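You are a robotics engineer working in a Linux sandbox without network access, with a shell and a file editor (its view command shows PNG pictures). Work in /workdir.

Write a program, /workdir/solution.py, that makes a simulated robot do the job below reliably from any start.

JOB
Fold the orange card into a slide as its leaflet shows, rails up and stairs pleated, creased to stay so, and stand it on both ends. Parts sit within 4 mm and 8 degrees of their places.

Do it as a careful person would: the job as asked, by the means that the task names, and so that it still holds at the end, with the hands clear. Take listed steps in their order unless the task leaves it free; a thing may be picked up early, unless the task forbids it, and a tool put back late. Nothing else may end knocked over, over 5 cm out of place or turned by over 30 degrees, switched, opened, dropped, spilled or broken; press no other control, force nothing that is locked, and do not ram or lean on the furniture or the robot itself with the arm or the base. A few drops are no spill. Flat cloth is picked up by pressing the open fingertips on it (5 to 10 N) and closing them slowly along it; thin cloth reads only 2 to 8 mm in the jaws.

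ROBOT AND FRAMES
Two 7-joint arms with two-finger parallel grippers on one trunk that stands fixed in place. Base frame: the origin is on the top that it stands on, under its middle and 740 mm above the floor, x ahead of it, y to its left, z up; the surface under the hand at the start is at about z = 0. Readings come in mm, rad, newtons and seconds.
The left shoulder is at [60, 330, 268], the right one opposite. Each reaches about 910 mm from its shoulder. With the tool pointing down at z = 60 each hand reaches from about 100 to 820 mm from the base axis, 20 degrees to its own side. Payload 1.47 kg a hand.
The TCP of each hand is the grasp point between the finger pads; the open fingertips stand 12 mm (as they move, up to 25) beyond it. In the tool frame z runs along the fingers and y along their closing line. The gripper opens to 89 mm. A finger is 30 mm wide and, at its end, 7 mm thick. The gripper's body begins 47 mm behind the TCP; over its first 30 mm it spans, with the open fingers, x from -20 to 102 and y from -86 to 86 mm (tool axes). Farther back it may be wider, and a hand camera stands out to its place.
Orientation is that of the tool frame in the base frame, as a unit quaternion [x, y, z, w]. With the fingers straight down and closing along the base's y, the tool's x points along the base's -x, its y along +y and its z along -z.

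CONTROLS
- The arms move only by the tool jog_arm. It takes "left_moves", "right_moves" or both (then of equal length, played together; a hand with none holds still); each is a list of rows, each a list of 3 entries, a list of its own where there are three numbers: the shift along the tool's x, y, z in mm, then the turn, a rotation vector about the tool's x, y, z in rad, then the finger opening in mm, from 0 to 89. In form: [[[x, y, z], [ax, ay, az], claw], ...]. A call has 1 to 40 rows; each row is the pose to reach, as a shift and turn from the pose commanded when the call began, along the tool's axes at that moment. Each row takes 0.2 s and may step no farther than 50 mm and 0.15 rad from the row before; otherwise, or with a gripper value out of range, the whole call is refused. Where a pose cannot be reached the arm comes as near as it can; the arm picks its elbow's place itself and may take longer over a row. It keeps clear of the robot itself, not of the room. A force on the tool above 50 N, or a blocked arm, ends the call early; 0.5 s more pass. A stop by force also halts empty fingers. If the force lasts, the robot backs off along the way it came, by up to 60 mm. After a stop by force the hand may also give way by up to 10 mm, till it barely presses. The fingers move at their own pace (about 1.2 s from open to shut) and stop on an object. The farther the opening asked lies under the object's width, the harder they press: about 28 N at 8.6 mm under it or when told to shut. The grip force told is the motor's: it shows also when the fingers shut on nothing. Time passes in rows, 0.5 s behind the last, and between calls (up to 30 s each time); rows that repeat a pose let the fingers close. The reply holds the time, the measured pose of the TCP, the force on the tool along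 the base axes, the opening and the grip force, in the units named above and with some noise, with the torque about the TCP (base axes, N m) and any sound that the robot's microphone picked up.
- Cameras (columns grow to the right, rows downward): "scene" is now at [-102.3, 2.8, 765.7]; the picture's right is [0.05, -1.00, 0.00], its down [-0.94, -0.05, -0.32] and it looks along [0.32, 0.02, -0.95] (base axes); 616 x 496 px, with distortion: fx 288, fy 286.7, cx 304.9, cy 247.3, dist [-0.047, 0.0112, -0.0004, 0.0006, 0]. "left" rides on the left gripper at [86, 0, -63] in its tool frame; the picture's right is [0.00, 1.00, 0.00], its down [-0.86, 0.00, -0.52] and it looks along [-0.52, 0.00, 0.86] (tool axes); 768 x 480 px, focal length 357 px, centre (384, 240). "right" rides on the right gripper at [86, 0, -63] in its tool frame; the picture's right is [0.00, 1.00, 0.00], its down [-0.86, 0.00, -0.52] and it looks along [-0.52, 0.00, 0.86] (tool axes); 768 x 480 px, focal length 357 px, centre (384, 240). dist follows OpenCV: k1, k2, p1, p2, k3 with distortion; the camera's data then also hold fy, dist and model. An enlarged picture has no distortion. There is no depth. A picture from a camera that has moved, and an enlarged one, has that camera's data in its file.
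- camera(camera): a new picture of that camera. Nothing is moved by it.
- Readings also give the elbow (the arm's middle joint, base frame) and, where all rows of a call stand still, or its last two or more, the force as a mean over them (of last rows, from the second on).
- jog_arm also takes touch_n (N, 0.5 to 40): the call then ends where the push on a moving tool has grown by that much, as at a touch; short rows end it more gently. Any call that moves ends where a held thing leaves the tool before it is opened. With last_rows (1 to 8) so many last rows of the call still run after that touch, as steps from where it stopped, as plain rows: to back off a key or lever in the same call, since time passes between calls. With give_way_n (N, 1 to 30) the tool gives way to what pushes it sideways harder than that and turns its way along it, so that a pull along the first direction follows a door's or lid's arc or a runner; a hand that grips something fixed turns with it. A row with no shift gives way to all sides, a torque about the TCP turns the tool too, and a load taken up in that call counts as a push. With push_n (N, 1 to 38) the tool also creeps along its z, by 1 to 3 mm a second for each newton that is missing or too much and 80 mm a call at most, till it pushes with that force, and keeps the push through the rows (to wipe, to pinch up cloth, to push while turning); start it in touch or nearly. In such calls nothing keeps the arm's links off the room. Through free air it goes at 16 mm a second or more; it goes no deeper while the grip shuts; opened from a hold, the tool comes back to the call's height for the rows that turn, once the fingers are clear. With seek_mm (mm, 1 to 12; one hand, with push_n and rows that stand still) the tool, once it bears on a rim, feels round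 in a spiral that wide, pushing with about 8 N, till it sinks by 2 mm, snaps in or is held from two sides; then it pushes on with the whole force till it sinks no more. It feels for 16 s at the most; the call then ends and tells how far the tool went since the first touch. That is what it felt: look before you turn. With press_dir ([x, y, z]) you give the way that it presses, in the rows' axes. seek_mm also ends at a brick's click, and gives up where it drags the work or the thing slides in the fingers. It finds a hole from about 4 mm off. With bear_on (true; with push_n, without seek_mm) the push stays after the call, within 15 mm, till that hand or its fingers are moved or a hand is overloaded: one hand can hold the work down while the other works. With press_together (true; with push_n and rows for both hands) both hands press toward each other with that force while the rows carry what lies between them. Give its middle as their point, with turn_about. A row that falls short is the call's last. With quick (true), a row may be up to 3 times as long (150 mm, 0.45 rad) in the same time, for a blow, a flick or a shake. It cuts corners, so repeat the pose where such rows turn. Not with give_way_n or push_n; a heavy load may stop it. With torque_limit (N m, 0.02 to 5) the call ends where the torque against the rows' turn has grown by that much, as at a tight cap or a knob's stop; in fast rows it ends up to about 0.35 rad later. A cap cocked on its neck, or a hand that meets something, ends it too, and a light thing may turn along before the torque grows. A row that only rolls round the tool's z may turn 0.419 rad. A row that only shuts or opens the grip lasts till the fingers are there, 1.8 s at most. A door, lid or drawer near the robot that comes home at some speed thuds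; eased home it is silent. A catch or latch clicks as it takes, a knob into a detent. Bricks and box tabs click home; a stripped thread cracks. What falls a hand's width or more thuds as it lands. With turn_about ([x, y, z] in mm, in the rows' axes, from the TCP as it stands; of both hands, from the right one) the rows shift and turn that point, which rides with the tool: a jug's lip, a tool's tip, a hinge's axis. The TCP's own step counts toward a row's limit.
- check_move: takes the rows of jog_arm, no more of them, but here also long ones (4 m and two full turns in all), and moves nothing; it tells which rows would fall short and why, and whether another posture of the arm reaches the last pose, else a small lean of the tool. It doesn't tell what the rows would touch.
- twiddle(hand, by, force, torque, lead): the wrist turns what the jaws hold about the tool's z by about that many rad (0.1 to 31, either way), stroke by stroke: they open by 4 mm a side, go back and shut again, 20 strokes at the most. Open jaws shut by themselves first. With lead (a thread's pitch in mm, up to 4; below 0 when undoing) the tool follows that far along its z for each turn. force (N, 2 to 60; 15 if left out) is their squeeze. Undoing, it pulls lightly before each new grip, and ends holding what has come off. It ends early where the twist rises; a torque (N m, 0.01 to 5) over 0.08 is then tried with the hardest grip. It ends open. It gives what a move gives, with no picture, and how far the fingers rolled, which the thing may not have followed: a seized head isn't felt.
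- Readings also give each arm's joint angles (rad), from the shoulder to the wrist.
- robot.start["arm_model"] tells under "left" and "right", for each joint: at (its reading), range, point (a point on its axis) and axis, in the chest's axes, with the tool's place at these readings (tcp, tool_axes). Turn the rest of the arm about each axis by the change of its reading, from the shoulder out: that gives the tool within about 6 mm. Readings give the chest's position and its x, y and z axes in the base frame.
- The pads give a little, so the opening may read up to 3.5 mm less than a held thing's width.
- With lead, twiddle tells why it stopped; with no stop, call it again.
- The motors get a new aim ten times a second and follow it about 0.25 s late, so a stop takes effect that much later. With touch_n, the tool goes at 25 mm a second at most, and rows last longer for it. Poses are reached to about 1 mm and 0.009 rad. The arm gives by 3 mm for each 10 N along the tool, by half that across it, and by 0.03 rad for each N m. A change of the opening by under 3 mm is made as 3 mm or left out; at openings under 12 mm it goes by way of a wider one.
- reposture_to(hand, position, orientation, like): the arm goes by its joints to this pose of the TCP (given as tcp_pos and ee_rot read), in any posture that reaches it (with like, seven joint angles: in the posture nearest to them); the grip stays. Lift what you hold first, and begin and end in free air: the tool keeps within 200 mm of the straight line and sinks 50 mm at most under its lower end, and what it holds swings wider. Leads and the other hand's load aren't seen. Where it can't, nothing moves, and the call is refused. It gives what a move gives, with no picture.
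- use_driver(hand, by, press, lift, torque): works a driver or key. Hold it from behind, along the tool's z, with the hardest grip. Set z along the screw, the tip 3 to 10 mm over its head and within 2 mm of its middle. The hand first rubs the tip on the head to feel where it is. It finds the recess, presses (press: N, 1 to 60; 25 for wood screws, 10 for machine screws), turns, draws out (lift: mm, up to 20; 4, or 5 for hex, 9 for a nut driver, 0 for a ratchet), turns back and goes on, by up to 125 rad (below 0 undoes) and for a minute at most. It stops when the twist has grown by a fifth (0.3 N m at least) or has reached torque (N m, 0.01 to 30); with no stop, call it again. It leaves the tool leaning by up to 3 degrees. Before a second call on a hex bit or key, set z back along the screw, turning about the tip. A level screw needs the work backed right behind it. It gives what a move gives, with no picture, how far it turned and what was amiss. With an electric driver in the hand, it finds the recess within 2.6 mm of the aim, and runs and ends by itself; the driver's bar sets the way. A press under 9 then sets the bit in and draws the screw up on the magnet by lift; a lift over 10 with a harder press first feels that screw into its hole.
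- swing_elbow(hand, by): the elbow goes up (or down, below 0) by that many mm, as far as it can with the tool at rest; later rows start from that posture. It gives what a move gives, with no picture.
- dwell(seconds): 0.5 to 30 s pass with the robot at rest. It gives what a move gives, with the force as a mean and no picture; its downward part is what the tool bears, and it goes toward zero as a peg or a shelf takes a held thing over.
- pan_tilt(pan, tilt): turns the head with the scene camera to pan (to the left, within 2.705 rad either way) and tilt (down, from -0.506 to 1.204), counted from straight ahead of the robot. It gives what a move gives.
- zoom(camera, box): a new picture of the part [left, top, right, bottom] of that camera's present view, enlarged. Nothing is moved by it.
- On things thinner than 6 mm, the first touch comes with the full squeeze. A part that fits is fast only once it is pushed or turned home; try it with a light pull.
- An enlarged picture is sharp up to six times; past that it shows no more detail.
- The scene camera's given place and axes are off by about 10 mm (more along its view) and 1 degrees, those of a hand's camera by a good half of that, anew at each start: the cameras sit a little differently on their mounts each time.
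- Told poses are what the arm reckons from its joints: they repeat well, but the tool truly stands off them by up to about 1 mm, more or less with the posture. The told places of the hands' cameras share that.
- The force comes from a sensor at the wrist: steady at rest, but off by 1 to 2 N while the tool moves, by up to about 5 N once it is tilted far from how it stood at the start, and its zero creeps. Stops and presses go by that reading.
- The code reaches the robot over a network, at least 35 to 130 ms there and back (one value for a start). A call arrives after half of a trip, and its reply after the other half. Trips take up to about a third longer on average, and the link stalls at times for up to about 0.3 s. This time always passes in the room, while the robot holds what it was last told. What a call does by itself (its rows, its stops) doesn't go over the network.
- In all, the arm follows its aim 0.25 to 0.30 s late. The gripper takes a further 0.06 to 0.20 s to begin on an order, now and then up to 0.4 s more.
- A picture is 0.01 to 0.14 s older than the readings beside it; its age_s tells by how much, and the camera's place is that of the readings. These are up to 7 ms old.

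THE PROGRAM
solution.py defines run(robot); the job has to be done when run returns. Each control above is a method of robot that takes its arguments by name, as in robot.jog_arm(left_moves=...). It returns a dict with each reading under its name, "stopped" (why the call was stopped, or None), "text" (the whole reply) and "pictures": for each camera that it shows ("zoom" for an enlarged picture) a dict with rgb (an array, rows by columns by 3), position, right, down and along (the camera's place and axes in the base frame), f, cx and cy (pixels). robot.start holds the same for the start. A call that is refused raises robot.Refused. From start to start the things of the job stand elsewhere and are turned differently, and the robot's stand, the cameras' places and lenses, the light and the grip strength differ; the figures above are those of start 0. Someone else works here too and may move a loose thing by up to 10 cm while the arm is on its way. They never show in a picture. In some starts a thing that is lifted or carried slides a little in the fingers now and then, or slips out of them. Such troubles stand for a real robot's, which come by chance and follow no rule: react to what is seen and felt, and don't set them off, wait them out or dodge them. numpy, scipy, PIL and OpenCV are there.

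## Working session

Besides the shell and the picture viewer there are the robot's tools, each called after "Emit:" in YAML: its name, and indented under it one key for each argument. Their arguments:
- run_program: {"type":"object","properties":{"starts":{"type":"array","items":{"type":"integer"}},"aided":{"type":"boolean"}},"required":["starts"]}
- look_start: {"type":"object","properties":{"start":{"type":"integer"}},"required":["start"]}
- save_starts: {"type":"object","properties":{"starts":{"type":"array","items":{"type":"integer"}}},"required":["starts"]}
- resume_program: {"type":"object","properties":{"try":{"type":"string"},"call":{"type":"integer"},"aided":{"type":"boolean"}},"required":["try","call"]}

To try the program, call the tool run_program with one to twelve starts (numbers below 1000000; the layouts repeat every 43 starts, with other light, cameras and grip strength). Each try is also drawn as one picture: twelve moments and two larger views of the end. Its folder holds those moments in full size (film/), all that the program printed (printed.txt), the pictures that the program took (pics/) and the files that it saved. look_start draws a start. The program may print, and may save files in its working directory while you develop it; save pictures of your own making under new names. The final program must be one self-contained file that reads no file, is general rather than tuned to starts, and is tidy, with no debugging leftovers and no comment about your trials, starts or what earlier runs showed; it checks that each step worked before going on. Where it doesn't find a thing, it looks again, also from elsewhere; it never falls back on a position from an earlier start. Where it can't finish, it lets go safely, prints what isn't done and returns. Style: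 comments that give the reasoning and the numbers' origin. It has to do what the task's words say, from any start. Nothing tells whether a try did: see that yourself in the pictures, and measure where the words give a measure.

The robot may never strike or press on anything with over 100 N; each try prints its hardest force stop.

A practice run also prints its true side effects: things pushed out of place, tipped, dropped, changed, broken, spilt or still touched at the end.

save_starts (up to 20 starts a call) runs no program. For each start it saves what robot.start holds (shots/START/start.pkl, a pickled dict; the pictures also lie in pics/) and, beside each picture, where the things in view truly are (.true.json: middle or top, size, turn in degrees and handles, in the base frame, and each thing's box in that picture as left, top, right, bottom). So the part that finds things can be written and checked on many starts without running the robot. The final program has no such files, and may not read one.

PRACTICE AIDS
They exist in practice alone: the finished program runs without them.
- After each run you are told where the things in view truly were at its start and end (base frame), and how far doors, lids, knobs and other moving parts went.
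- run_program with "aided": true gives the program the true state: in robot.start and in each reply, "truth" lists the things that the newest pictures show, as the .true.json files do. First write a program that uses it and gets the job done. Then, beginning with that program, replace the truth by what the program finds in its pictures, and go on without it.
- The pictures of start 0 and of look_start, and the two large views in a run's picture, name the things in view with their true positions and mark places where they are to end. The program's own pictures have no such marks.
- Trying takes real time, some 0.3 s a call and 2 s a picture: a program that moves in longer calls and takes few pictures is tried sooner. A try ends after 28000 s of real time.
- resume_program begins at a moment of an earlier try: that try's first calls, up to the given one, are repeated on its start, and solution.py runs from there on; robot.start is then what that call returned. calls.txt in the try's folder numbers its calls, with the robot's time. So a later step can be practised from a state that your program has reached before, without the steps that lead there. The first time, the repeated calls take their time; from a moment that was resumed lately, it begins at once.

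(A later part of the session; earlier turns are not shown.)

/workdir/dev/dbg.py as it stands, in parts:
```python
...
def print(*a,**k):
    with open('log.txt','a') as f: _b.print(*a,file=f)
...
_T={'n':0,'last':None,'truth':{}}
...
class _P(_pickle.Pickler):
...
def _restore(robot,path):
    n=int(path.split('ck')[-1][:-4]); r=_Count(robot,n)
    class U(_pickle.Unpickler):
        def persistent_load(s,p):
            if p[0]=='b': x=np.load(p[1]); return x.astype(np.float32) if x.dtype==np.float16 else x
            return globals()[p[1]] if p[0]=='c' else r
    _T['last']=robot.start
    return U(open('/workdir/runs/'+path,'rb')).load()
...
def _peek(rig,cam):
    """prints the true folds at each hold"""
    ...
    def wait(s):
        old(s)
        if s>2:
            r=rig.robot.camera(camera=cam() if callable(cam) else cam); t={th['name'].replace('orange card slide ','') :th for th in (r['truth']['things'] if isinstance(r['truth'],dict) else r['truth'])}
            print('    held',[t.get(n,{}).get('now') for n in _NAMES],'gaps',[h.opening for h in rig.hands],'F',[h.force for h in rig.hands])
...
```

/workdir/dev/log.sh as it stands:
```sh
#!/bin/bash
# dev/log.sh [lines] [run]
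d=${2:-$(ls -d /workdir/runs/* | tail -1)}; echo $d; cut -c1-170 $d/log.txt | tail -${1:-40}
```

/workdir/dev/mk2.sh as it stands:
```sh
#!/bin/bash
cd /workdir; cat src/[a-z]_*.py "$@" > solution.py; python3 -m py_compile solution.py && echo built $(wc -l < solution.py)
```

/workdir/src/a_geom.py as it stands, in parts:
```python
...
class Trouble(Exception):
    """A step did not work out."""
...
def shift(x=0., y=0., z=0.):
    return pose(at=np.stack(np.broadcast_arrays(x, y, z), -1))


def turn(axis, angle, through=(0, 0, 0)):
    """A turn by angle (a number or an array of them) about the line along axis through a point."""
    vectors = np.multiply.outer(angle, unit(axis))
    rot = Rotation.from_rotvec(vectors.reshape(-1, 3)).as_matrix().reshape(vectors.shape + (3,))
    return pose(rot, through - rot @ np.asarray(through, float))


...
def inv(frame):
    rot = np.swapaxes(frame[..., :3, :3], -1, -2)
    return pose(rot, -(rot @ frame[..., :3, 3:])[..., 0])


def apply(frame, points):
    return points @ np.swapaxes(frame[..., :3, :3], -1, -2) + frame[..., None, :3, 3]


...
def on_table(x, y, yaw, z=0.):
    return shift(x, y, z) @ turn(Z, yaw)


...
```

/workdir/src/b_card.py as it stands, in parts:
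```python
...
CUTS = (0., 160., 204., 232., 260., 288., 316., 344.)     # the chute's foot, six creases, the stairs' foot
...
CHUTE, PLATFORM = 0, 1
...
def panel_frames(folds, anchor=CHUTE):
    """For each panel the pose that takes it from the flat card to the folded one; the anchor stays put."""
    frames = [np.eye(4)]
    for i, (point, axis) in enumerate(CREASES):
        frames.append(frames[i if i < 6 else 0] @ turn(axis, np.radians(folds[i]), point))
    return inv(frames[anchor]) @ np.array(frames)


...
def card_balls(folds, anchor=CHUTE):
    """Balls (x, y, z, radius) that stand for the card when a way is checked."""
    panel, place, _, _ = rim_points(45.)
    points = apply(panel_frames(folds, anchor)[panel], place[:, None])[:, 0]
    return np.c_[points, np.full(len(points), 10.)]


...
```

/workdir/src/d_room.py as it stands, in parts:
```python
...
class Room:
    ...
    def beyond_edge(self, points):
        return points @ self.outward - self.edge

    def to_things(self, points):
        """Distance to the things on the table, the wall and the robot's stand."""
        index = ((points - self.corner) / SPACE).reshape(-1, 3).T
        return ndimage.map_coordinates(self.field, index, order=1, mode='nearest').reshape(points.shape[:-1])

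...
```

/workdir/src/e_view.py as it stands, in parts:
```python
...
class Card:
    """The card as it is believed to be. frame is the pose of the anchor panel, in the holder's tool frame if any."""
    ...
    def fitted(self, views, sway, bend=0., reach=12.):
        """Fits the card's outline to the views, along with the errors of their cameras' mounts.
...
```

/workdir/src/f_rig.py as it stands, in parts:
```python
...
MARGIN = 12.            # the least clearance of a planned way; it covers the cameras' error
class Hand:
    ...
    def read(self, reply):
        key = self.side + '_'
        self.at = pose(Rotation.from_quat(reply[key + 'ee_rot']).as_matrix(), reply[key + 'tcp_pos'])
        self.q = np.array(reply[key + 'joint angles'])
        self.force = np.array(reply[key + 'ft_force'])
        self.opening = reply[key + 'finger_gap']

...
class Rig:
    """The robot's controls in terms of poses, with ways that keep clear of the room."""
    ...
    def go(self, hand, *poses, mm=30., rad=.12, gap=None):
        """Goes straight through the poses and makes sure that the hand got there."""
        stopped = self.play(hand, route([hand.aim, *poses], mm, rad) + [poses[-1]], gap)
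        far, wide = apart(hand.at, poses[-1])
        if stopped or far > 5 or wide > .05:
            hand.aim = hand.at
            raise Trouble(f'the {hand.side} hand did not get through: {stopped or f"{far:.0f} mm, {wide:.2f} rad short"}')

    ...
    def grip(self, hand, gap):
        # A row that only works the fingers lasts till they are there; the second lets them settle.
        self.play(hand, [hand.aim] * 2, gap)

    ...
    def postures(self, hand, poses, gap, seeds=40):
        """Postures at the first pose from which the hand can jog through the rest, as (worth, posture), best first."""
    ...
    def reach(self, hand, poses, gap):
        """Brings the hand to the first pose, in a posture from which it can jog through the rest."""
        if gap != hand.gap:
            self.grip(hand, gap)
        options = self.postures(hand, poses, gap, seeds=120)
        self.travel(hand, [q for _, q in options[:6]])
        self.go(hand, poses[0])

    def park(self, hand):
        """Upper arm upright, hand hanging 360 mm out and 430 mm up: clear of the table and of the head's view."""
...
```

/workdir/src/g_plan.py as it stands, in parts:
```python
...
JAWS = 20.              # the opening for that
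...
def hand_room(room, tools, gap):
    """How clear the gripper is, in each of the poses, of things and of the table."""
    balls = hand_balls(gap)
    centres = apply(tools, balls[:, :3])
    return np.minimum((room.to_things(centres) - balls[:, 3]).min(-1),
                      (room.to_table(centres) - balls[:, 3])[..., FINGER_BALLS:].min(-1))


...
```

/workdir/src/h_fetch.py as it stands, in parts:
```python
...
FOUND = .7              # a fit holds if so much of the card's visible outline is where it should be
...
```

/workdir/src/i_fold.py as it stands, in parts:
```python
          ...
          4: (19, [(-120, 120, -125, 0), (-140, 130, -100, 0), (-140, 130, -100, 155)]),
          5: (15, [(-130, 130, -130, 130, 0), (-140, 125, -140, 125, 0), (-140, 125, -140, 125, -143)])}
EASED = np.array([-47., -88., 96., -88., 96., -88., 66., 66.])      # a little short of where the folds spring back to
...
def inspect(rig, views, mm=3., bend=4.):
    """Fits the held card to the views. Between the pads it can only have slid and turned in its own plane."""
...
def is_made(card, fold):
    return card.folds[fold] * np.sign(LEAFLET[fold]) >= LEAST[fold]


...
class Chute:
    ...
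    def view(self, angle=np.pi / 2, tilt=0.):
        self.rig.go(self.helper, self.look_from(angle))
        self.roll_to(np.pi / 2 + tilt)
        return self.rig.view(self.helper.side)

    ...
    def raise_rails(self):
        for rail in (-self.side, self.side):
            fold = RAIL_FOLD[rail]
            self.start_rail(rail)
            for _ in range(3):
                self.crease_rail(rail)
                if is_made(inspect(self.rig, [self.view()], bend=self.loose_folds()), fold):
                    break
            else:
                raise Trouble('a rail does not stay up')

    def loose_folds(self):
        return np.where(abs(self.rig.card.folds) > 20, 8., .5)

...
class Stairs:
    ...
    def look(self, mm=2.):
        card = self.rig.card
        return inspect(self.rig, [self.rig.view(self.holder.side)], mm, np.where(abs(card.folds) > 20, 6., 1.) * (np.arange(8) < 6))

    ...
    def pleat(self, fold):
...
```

```bash
cd /workdir
python3 - <<'E'
p='src/i_fold.py'; s=open(p).read()
s=s.replace("(-140, 125, -140, 125, -143)]","(-140, 125, -140, 125, -147)]")
s=s.replace("""                if is_made(inspect(self.rig, [self.view()], bend=self.loose_folds()), fold):""","""                # A rail's slant shows best against the background, from half sideways.
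                views = [self.view(tilt=.8 * rail * self.side * way) for way in (-1, 1)]
                if is_made(inspect(self.rig, views, bend=self.loose_folds()), fold):""")
open(p,'w').write(s)
E
cat > src/j_stand.py <<'E'
# --------------------------------------------------------------------------------------- standing it up

FEET = [0, 6], np.outer([0, CUTS[-1]], X)[:, None]      # the two ends: their panels and their places on the flat card


def feet_of(panels):
    return apply(panels[FEET[0]], FEET[1])[:, 0]


def standing(folds):
    """The platform's frame when the slide stands along x with the middle between its ends at the origin."""
    feet = feet_of(panel_frames(folds, PLATFORM))
    span = feet[1] - feet[0]
    return turn(Y, np.arctan2(span[2], span[0])) @ shift(*-feet.mean(0))


def setting_way(tool):
    back = tool @ shift(z=-80)
    return [shift(z=150) @ tool, tool, back, shift(z=150) @ back]


def choose_spot(rig):
    """The holder's pose for standing the slide well inside the table and away from everything."""
    card, room = rig.card, rig.room
    frames = on_table(*rig.random.uniform([-500, -700, -np.pi], [700, 700, np.pi], (6000, 3)).T) @ standing(card.folds)
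    tools = frames @ inv(card.frame)
    outline = apply(frames, card_balls(card.folds, PLATFORM)[:, :3])
    wrist = (tools @ shift(z=-270))[:, :3, 3]
    far = np.linalg.norm(wrist - card.holder.arm.points[1], axis=-1)
    space = np.min([room.to_things(outline).min(-1), -room.beyond_edge(outline).max(-1) - 40,
                    room.to_things(wrist) - 60, room.to_things((tools @ shift(z=-350))[:, :3, 3]) - 50,
                    hand_room(room, tools, JAWS) + 30, far - 330, 620 - far], 0)
    best = (-np.inf, None)
    for i in np.argsort(-np.minimum(space, 60) - rig.random.uniform(0, 15, len(space)))[:40]:
        if space[i] > 2 * MARGIN and best[0] < 35:
            options = [(worth, tools[i]) for worth, _ in rig.postures(card.holder, setting_way(tools[i]), JAWS)]
            best = max([best] + options, key=lambda option: option[0])
    if best[1] is None:
        raise Trouble('there is no free spot for the slide')
    return best[1]


def stand(rig):
    """Sets the slide down without pressing on it, which would spread its ends and open the creases."""
    hand = rig.card.holder
    above, tool, back, away = setting_way(choose_spot(rig))
    rig.reach(hand, [above, tool, back, away], 0)
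    rig.go(hand, shift(z=15) @ tool, mm=15)
    rig.go(hand, shift(z=2) @ tool, mm=2)
    rig.grip(hand, 24)
    rig.card = Card(tool @ rig.card.frame, rig.card.folds, PLATFORM)
    rig.go(hand, back, mm=6)
    rig.grip(hand, 89)
    card = rig.card.fitted([rig.view(hand.side)], [3, 3, 3, .03, .03, .03], np.where(np.arange(8) < 6, 4., 0), reach=15)
    rig.go(hand, away)
    rig.card = card
    rig.park(hand)
    panels = card.panels()
    if card.match < FOUND or abs(feet_of(panels)[:, 2]).max() > 6 or abs(panels[PLATFORM][2, 1]) > .1:
        raise Trouble('the slide does not stand on both ends')


E
ls runs/044_start26/ck* | tr '\n' ' '
cat > dev/r2.py <<'E'
@_guard
def run(robot):
    st,fold=_restore(robot,'044_start26/ck228.pkl'); rig=st.rig; _T['ck']=1
    w=_peek(rig,'right'); Rig.wait=lambda s,t: w(t)
    st.pleat(5); st.look(); rig.park(st.folder); stand(rig)
    rig.wait(20); rig.view('scene'); print([_T['truth'][n]['now'] for n in _NAMES])
E
dev/mk2.sh dev/dbg.py dev/r2.py; sed -n '228p' runs/044_start26/calls.txt; head -2 runs/044_start26/calls.txt; grep -n " 49[345]" runs/044_start26/calls.txt
```

```text
runs/044_start26/ck113.pkl runs/044_start26/ck127.pkl runs/044_start26/ck139.pkl runs/044_start26/ck153.pkl runs/044_start26/ck165.pkl runs/044_start26/ck175.pkl runs/044_start26/ck187.pkl runs/044_start26/ck197.pkl runs/044_start26/ck207.pkl runs/044_start26/ck217.pkl runs/044_start26/ck228.pkl built 1519
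228 494.0 s camera
1 1.2 s jog_arm
2 2.6 s jog_arm
227:227 493.9 s jog_arm
228:228 494.0 s camera
229:229 495.1 s jog_arm
```

```bash
cd /workdir; ls; wc -l src/*.py dev/*.py
```

```text
__pycache__
dev
pics
runs
shots
solution.py
src
start0
   103 src/a_geom.py
    50 src/b_card.py
   107 src/c_arm.py
    82 src/d_room.py
   216 src/e_view.py
   210 src/f_rig.py
   162 src/g_plan.py
   152 src/h_fetch.py
   252 src/i_fold.py
    62 src/j_stand.py
    39 dev/chain.py
    67 dev/data.py
   117 dev/dbg.py
    17 dev/e1.py
    28 dev/e10.py
    20 dev/e11.py
    17 dev/e12.py
    22 dev/e13.py
    16 dev/e14.py
    17 dev/e15.py
    15 dev/e16.py
    16 dev/e17.py
    21 dev/e18.py
    18 dev/e2.py
    29 dev/e3.py
    22 dev/e4.py
    23 dev/e5.py
    19 dev/e6.py
    29 dev/e7.py
    20 dev/e8.py
    21 dev/e9.py
    35 dev/f0.py
    15 dev/grid.py
    36 dev/kin0.py
    89 dev/lib0.py
     1 dev/model26.py
     9 dev/mont.py
    20 dev/pick26.py
     7 dev/r1.py
     6 dev/r2.py
    20 dev/s1.py
    24 dev/s2.py
    12 dev/s3.py
    15 dev/t_plan.py
    32 dev/t_stage.py
    16 dev/t_stage2.py
  2326 total
```

```bash
cd /workdir; cat src/a_geom.py src/b_card.py src/c_arm.py src/d_room.py
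```

```text
"""Fold the orange card into a slide and stand it on the table.

The flat card cannot be pinched off the table, so one hand shoves it until the chute's foot juts over the
table's open edge, where the first hand takes it by its faces. It is folded in the air, in the leaflet's
order: the second hand raises both rails and bends the platform, keeps hold of the platform while the first
hand pleats the stairs, and stands the slide on a free spot. Before and after each step a model of the card
is fitted to the pictures.

Lengths are in mm, fold angles in degrees, all other angles in rad. Poses are 4 x 4 matrices.
"""
import itertools

import cv2
import numpy as np
from scipy import ndimage
from scipy.linalg import block_diag
from scipy.spatial.transform import Rotation

SIDES = ('left', 'right')
X, Y, Z = np.eye(3)


class Trouble(Exception):
    """A step did not work out."""


# ------------------------------------------------------------------------------------------------ poses

def unit(v):
    v = np.asarray(v, float)
    return v / np.linalg.norm(v, axis=-1, keepdims=True)


def pose(rot=np.eye(3), at=(0, 0, 0)):
    rot, at = np.asarray(rot, float), np.asarray(at, float)
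    out = np.zeros(np.broadcast_shapes(rot.shape[:-2], at.shape[:-1]) + (4, 4))
    out[..., :3, :3], out[..., :3, 3], out[..., 3, 3] = rot, at, 1
    return out


def shift(x=0., y=0., z=0.):
    return pose(at=np.stack(np.broadcast_arrays(x, y, z), -1))


def turn(axis, angle, through=(0, 0, 0)):
    """A turn by angle (a number or an array of them) about the line along axis through a point."""
    vectors = np.multiply.outer(angle, unit(axis))
    rot = Rotation.from_rotvec(vectors.reshape(-1, 3)).as_matrix().reshape(vectors.shape + (3,))
    return pose(rot, through - rot @ np.asarray(through, float))


def twist(v):
    """The pose made of a shift v[:3] and a rotation vector v[3:]."""
    return pose(Rotation.from_rotvec(v[3:]).as_matrix(), v[:3])


def rotvec(frame):
    return Rotation.from_matrix(frame[:3, :3]).as_rotvec()


def inv(frame):
    rot = np.swapaxes(frame[..., :3, :3], -1, -2)
    return pose(rot, -(rot @ frame[..., :3, 3:])[..., 0])


def apply(frame, points):
    return points @ np.swapaxes(frame[..., :3, :3], -1, -2) + frame[..., None, :3, 3]


def apart(a, b):
    """Distance and angle between two poses."""
    step = inv(a) @ b
    return np.linalg.norm(step[:3, 3]), np.linalg.norm(rotvec(step))


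def route(poses, mm=30., rad=.12):
    """Straight legs through the poses, cut into short steps; the first pose is left out."""
    steps = []
    for a, b in zip(poses, poses[1:]):
        far, wide = apart(a, b)
        count = int(max(1, np.ceil(far / mm), np.ceil(wide / rad)))
        spin = rotvec(inv(a) @ b)
        for s in np.arange(1, count + 1) / count:
            steps.append(shift(*(s * (b - a)[:3, 3])) @ a @ twist(np.r_[0, 0, 0, s * spin]))
    return steps


def on_table(x, y, yaw, z=0.):
    return shift(x, y, z) @ turn(Z, yaw)


def heading(frame):
    return np.arctan2(frame[..., 1, 0], frame[..., 0, 0])


def wrap(angle):
    return (angle + np.pi) % (2 * np.pi) - np.pi


def at_height(frame, z):
    return shift(z=z - frame[..., 2, 3]) @ frame


# ------------------------------------------------------------------------------------------------- card
# The card's frame lies in its mid-plane: x runs from the chute's foot to the stairs' foot and z stands on
# the printed face. Sizes were measured in enlarged pictures. A fold counts positive towards the printed face.

THICK, HALF, RAIL = 1.8, 24., 17.                # thickness, half the strip's width, a rail's height
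CUTS = (0., 160., 204., 232., 260., 288., 316., 344.)     # the chute's foot, six creases, the stairs' foot
TREAD = 28.
# Panel 0 is the chute, 1 the platform, 2 to 6 the stairs, 7 and 8 the rails at +y and -y. Fold i turns panel i + 1.
PANELS = [np.array([[a, -HALF, 0], [b, -HALF, 0], [b, HALF, 0], [a, HALF, 0]]) for a, b in zip(CUTS, CUTS[1:])]
PANELS += [np.array([[3, s * HALF, 0], [156, s * HALF, 0], [149, s * (HALF + RAIL), 0], [15, s * (HALF + RAIL), 0]])[::s]
           for s in (1, -1)]
CREASES = [((x, 0, 0), -Y) for x in CUTS[1:-1]] + [((0, s * HALF, 0), s * X) for s in (1, -1)]
RAIL_FOLD = {1: 6, -1: 7}
CHUTE, PLATFORM = 0, 1
FOLD_NAMES = ('platform', 'top riser', 'upper tread', 'middle riser', 'lower tread', 'bottom riser',
              'one rail', 'other rail')
LEAFLET = np.array([-42., -94., 94., -94., 94., -94., 92., 92.])        # the finished slide's folds
FLAT = np.zeros(8)


def panel_frames(folds, anchor=CHUTE):
    """For each panel the pose that takes it from the flat card to the folded one; the anchor stays put."""
    frames = [np.eye(4)]
    for i, (point, axis) in enumerate(CREASES):
        frames.append(frames[i if i < 6 else 0] @ turn(axis, np.radians(folds[i]), point))
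    return inv(frames[anchor]) @ np.array(frames)


def rim_points(step):
    """Points along every panel's rim: panel, place, direction of the rim and outward direction."""
    rows = []
    for index, corners in enumerate(PANELS):
        for a, b in zip(corners, np.roll(corners, -1, 0)):
            count = max(1, round(np.linalg.norm(b - a) / step))
            along = unit(b - a)
            rows += [(index, a + (b - a) * (k + .5) / count, along, np.cross(along, Z)) for k in range(count)]
    return [np.array(column) for column in zip(*rows)]


def card_balls(folds, anchor=CHUTE):
    """Balls (x, y, z, radius) that stand for the card when a way is checked."""
    panel, place, _, _ = rim_points(45.)
    points = apply(panel_frames(folds, anchor)[panel], place[:, None])[:, 0]
    return np.c_[points, np.full(len(points), 10.)]


def moved(frame, balls):
    return np.c_[apply(frame, balls[:, :3]), balls[:, 3]]


# --------------------------------------------------------------------------------------- arms and hands

def tip(gap):
    """How far the fingertips stand beyond the TCP: they swing on 55 mm links (12 mm open, 24.5 mm shut)."""
    return np.sqrt(55 ** 2 - (gap / 2 - 9) ** 2) - 29.9


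def fingers_at(point, along, camera, gap=THICK):
    """The tool's pose with the fingertips at point, the fingers along along and the camera towards camera."""
    return pose(np.c_[camera, np.cross(along, camera), along], point - tip(gap) * np.asarray(along))


FINGER_BALLS = 8


def hand_balls(gap):
    """Balls in the tool's frame that cover the gripper as pictures show it; the fingers' come first."""
    y, z = gap / 2, tip(gap)
    pairs = [(-8, y + 4, z - 6, 7), (8, y + 4, z - 6, 7), (0, y + 7, z - 22, 15), (0, y + 13, z - 46, 16),
             (0, 42 + .28 * gap, -62, 20), (0, 22, -80, 33), (0, 20, -120, 37)]
    return np.array([(x, s * y, z, r) for x, y, z, r in pairs for s in (1, -1)]
                    + [(94, 0, -77, 29), (60, 0, -105, 22), (-45, 0, -98, 26), (0, 0, -165, 44)])


# Balls on the right arm's links: (joint that carries it, x, y, z, radius), from the shoulder with all joints at zero.
# The left arm is its mirror image.
LINK_BALLS = np.array([(1, 0, 0, 0, 56), (1, 0, 88, 0, 56), (1, 0, 88, 55, 54), (1, 0, 75, 105, 52), (1, 0, 15, 125, 56),
                       (1, 0, 0, 175, 52), (2, 15, -15, 230, 56),
                       (3, 52, 25, 293, 50), (3, 52, -55, 293, 52), (3, -5, -50, 365, 48), (3, -25, 0, 390, 52),
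                       (3, -25, 0, 445, 50),
                       (4, -25, 0, 505, 50), (4, -25, 0, 570, 55), (4, -25, 38, 635, 45), (4, -25, -38, 635, 45),
                       (5, -101, 0, 625, 45), (5, -101, 0, 670, 45)])
SHOULDER, UPPER_ARM, WRIST = 5, 7, 14       # so many balls make the shoulder and the upper arm; here the wrist begins
JOINT_ROOM = .08                # kept free at both ends of each joint's range


class Arm:
    """Kinematics of one arm from robot.start, for many postures at once."""

    def __init__(self, start, side):
        model = start['arm_model'][side]
        frame = pose(np.transpose(start['chest axes']), start['chest position'])
        points, axes = [], []
        for point, axis, reading in zip(model['point'], model['axis'], model['at']):
            points.append(apply(frame, np.array([point]))[0])
            axes.append(unit(frame[:3, :3] @ axis))
            frame = frame @ turn(axis, -reading, point)
        self.points, self.axes = np.array(points), np.array(axes)
        self.zero = frame @ pose(Rotation.from_matrix(np.transpose(model['tool_axes'])).as_matrix(), model['tcp'])
        self.low, self.high = np.transpose(model['range'])
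        self.centres = self.points[1] + LINK_BALLS[:, 1:4] * (1, 1 if side == 'right' else -1, 1)
        self.cross = np.array([np.cross(np.eye(3), axis) for axis in self.axes])

    def links(self, q):
        q = np.asarray(q)[..., None, None]
        rot = np.eye(3) + np.sin(q) * self.cross + (1 - np.cos(q)) * (self.cross @ self.cross)
        frames = pose(rot, self.points - (rot @ self.points[:, :, None])[..., 0])
        for i in range(1, 7):
            frames[..., i, :, :] = frames[..., i - 1, :, :] @ frames[..., i, :, :]
        return frames

    def tool(self, q):
        return self.links(q)[..., 6, :, :] @ self.zero

    def solve(self, goal, q, rounds):
        """Least-motion steps from q towards goal, as jog_arm takes them. Gives the postures and the miss in mm."""
        for count in range(rounds + 1):
            frames = self.links(q)
            tool = frames[..., 6, :, :] @ self.zero
            spin = np.cross(tool[..., :3, :3], goal[..., :3, :3], axis=-2).sum(-1) / 2
            error = np.concatenate([(goal - tool)[..., :3, 3] / 300, spin], -1)     # 300 mm weigh as much as 1 rad
            if count == rounds:
                flipped = (tool[..., :3, :3] * goal[..., :3, :3]).sum((-1, -2)) < 1
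                return q, 300 * (np.linalg.norm(error, axis=-1) + flipped)
            axes = (frames[..., :3, :3] @ self.axes[:, :, None])[..., 0]
            levers = tool[..., None, :3, 3] - apply(frames, self.points[:, None])[..., 0, :]
            rates = np.concatenate([np.cross(axes, levers) / 300, axes], -1)
            damping = (1e-4 + .05 * (error ** 2).sum(-1))[..., None, None] * np.eye(6)
            step = (rates @ np.linalg.solve(np.swapaxes(rates, -1, -2) @ rates + damping, error[..., None]))[..., 0]
            q = np.clip(q + step / np.maximum(1, abs(step).max(-1, keepdims=True) / .4), self.low, self.high)

    def track(self, q, path):
        """The postures (path's steps, starts, 7) in which the tool follows path from each of q, and how much
        room is left to the joints' ends; that is negative where it cannot follow, or only by a sudden swing."""
        postures, room = [], np.full(len(q), np.inf)
        for goal in path:
            new, miss = self.solve(goal, q, 3)
            room = np.minimum(room, np.minimum(new - self.low, self.high - new).min(-1) - JOINT_ROOM)
            room[(miss > 1) | (abs(new - q).max(-1) > .5)] = -1
            postures.append(q := new)
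        return np.array(postures), room

    def balls(self, q, carried):
        """Centres and radii of the balls on the links, followed by those that ride on the tool."""
        frames = self.links(q)
        own = apply(frames[..., LINK_BALLS[:, 0], :, :], self.centres[:, None])[..., 0, :]
        riding = apply(frames[..., 6, :, :] @ self.zero, carried[:, :3])
        return np.concatenate([own, riding], -2), np.r_[LINK_BALLS[:, 4], carried[:, 3]]


def ball_gaps(centres, radii, others, other_radii):
    """The smallest gap between two sets of balls."""
    squares = ((centres ** 2).sum(-1)[..., None] + (others ** 2).sum(-1)[..., None, :]
               - 2 * centres @ np.swapaxes(others, -1, -2))
    return (np.sqrt(np.maximum(squares, 0)) - radii[:, None] - other_radii).min((-1, -2))


# ------------------------------------------------------------------------------------------------- room

CELL = 4.
GRID = np.stack(np.meshgrid(np.arange(-800, 800, CELL), np.arange(-900, 900, CELL), [0.], indexing='ij'), -1)[:, :, 0]
CLUTTER = 280.          # the tallest thing on the table is the leaflet, 265 mm
HOVER = 350.            # a hand that points down clears it with its TCP this high
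DEPTH = 800.            # the table from its open edge to the wall
SPACE = 8.              # spacing of the table of distances
# The robot's own stand as upright solids, from side views: two points of the middle line, radius, foot and top.
STAND = [((0, 0), (0, 0), 48, 0, 50), ((0, 0), (0, 0), 30, 0, 90), ((-80, 0), (50, 0), 30, 80, 112)]    # drum and plate
STAND += [((-.27 * (z - 100), 0),) * 2 + (24, z, z + 40) for z in range(100, 660, 40)]                   # leaning mast
for _y in (330, -330):                                                              # each arm's flange, column and plugs
    STAND += [((60, _y), (60, _y), 64, 0, 12), ((60, _y), (60, _y), 50, 0, 230), ((60, _y), (-10, _y), 26, 15, 75)]
HEAD = ((-170, 0), (-130, 0), 60, 690, 850)
# Balls that roughly fill the stand, to tell what it hides from a camera.
STAND_BALLS = np.array([(*(a + s * np.subtract(b, a)), z, r) for a, b, r, foot, top in STAND
                        for s in np.linspace(0, 1, 1 + int(np.linalg.norm(np.subtract(b, a)) / 25))
                        for z in np.arange(foot + 8, top, 25)])


def cell_of(points):
    return (points[..., :2] - GRID[0, 0, :2]) / CELL


class Room:
    """Where the table is bare, where it ends, and how far any point is from all that must not be touched.

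    A cell is bare if any view shows wood there. All else on the table counts as a thing as tall as the leaflet."""

    def __init__(self, views, covered=False):
        """covered marks the cells under the card."""
        # The cells round the stand's feet are hidden by the robot itself.
        feet = np.linalg.norm(GRID, axis=-1) < 130
        for y in (330, -330):
            feet |= np.linalg.norm(GRID - (60, y, 0), axis=-1) < 110
        clear = []
        for view in views:
            wood = ndimage.binary_opening(view.from_above()[0], iterations=2)
            # The leaflet's drawings are as warm as wood, but small.
            labels, _ = ndimage.label(wood)
            clear.append(wood & (np.bincount(labels.ravel()) * CELL ** 2 > 130 ** 2)[labels])
        # So are the door and far furniture, but they do not hang together with the table.
        wood = np.any(clear, 0)
        labels, _ = ndimage.label(wood | feet)
        wood &= labels == np.bincount(labels[wood], minlength=1).argmax()
        if wood.sum() * CELL ** 2 < 300 ** 2:
            raise Trouble('the table is not to be seen')

        # The robot is mounted at the table's open side, so that is the nearest edge; the wall is at the opposite one.
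        hull = cv2.convexHull(GRID[wood][:, :2].astype(np.float32))[:, 0]
        angles = np.radians(np.arange(0, 360, .2))
        normals = np.c_[np.cos(angles), np.sin(angles)]
        extent = (hull @ normals.T).max(0)
        self.outward, self.edge = np.r_[normals[extent.argmin()], 0], extent.min()

        self.bare = wood | feet | ndimage.binary_dilation(covered & np.ones_like(wood), iterations=3)
        blocked = ndimage.binary_opening(~self.bare & (self.beyond_edge(GRID) < -16), iterations=2)
        step = round(SPACE / CELL)
        plan = GRID[::step, ::step, None, :2].astype(np.float32)
        z = np.arange(-120, 1000, SPACE, dtype=np.float32)
        sideways = (CELL * ndimage.distance_transform_edt(~blocked))[::step, ::step, None].astype(np.float32)
        field = np.hypot(sideways, np.maximum(z - CLUTTER, 0))
        field = np.minimum(field, np.maximum(DEPTH - self.edge + plan @ self.outward[:2], 0).astype(np.float32))
        for a, b, radius, foot, top in STAND + [HEAD]:
            line = np.subtract(b, a)
            along = np.clip((plan - a) @ line / max(line @ line, 1), 0, 1)
            sideways = np.linalg.norm(plan - a - along[..., None] * line, axis=-1).astype(np.float32) - radius
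            field = np.minimum(field, np.hypot(np.maximum(sideways, 0), np.maximum(0, np.maximum(foot - z, z - top))))
        self.field, self.corner = field, np.r_[GRID[0, 0, :2], z[0]]

    def beyond_edge(self, points):
        return points @ self.outward - self.edge

    def to_things(self, points):
        """Distance to the things on the table, the wall and the robot's stand."""
        index = ((points - self.corner) / SPACE).reshape(-1, 3).T
        return ndimage.map_coordinates(self.field, index, order=1, mode='nearest').reshape(points.shape[:-1])

    def to_table(self, points):
        return np.hypot(np.maximum(self.beyond_edge(points), 0), np.maximum(points[..., 2], 0))
```

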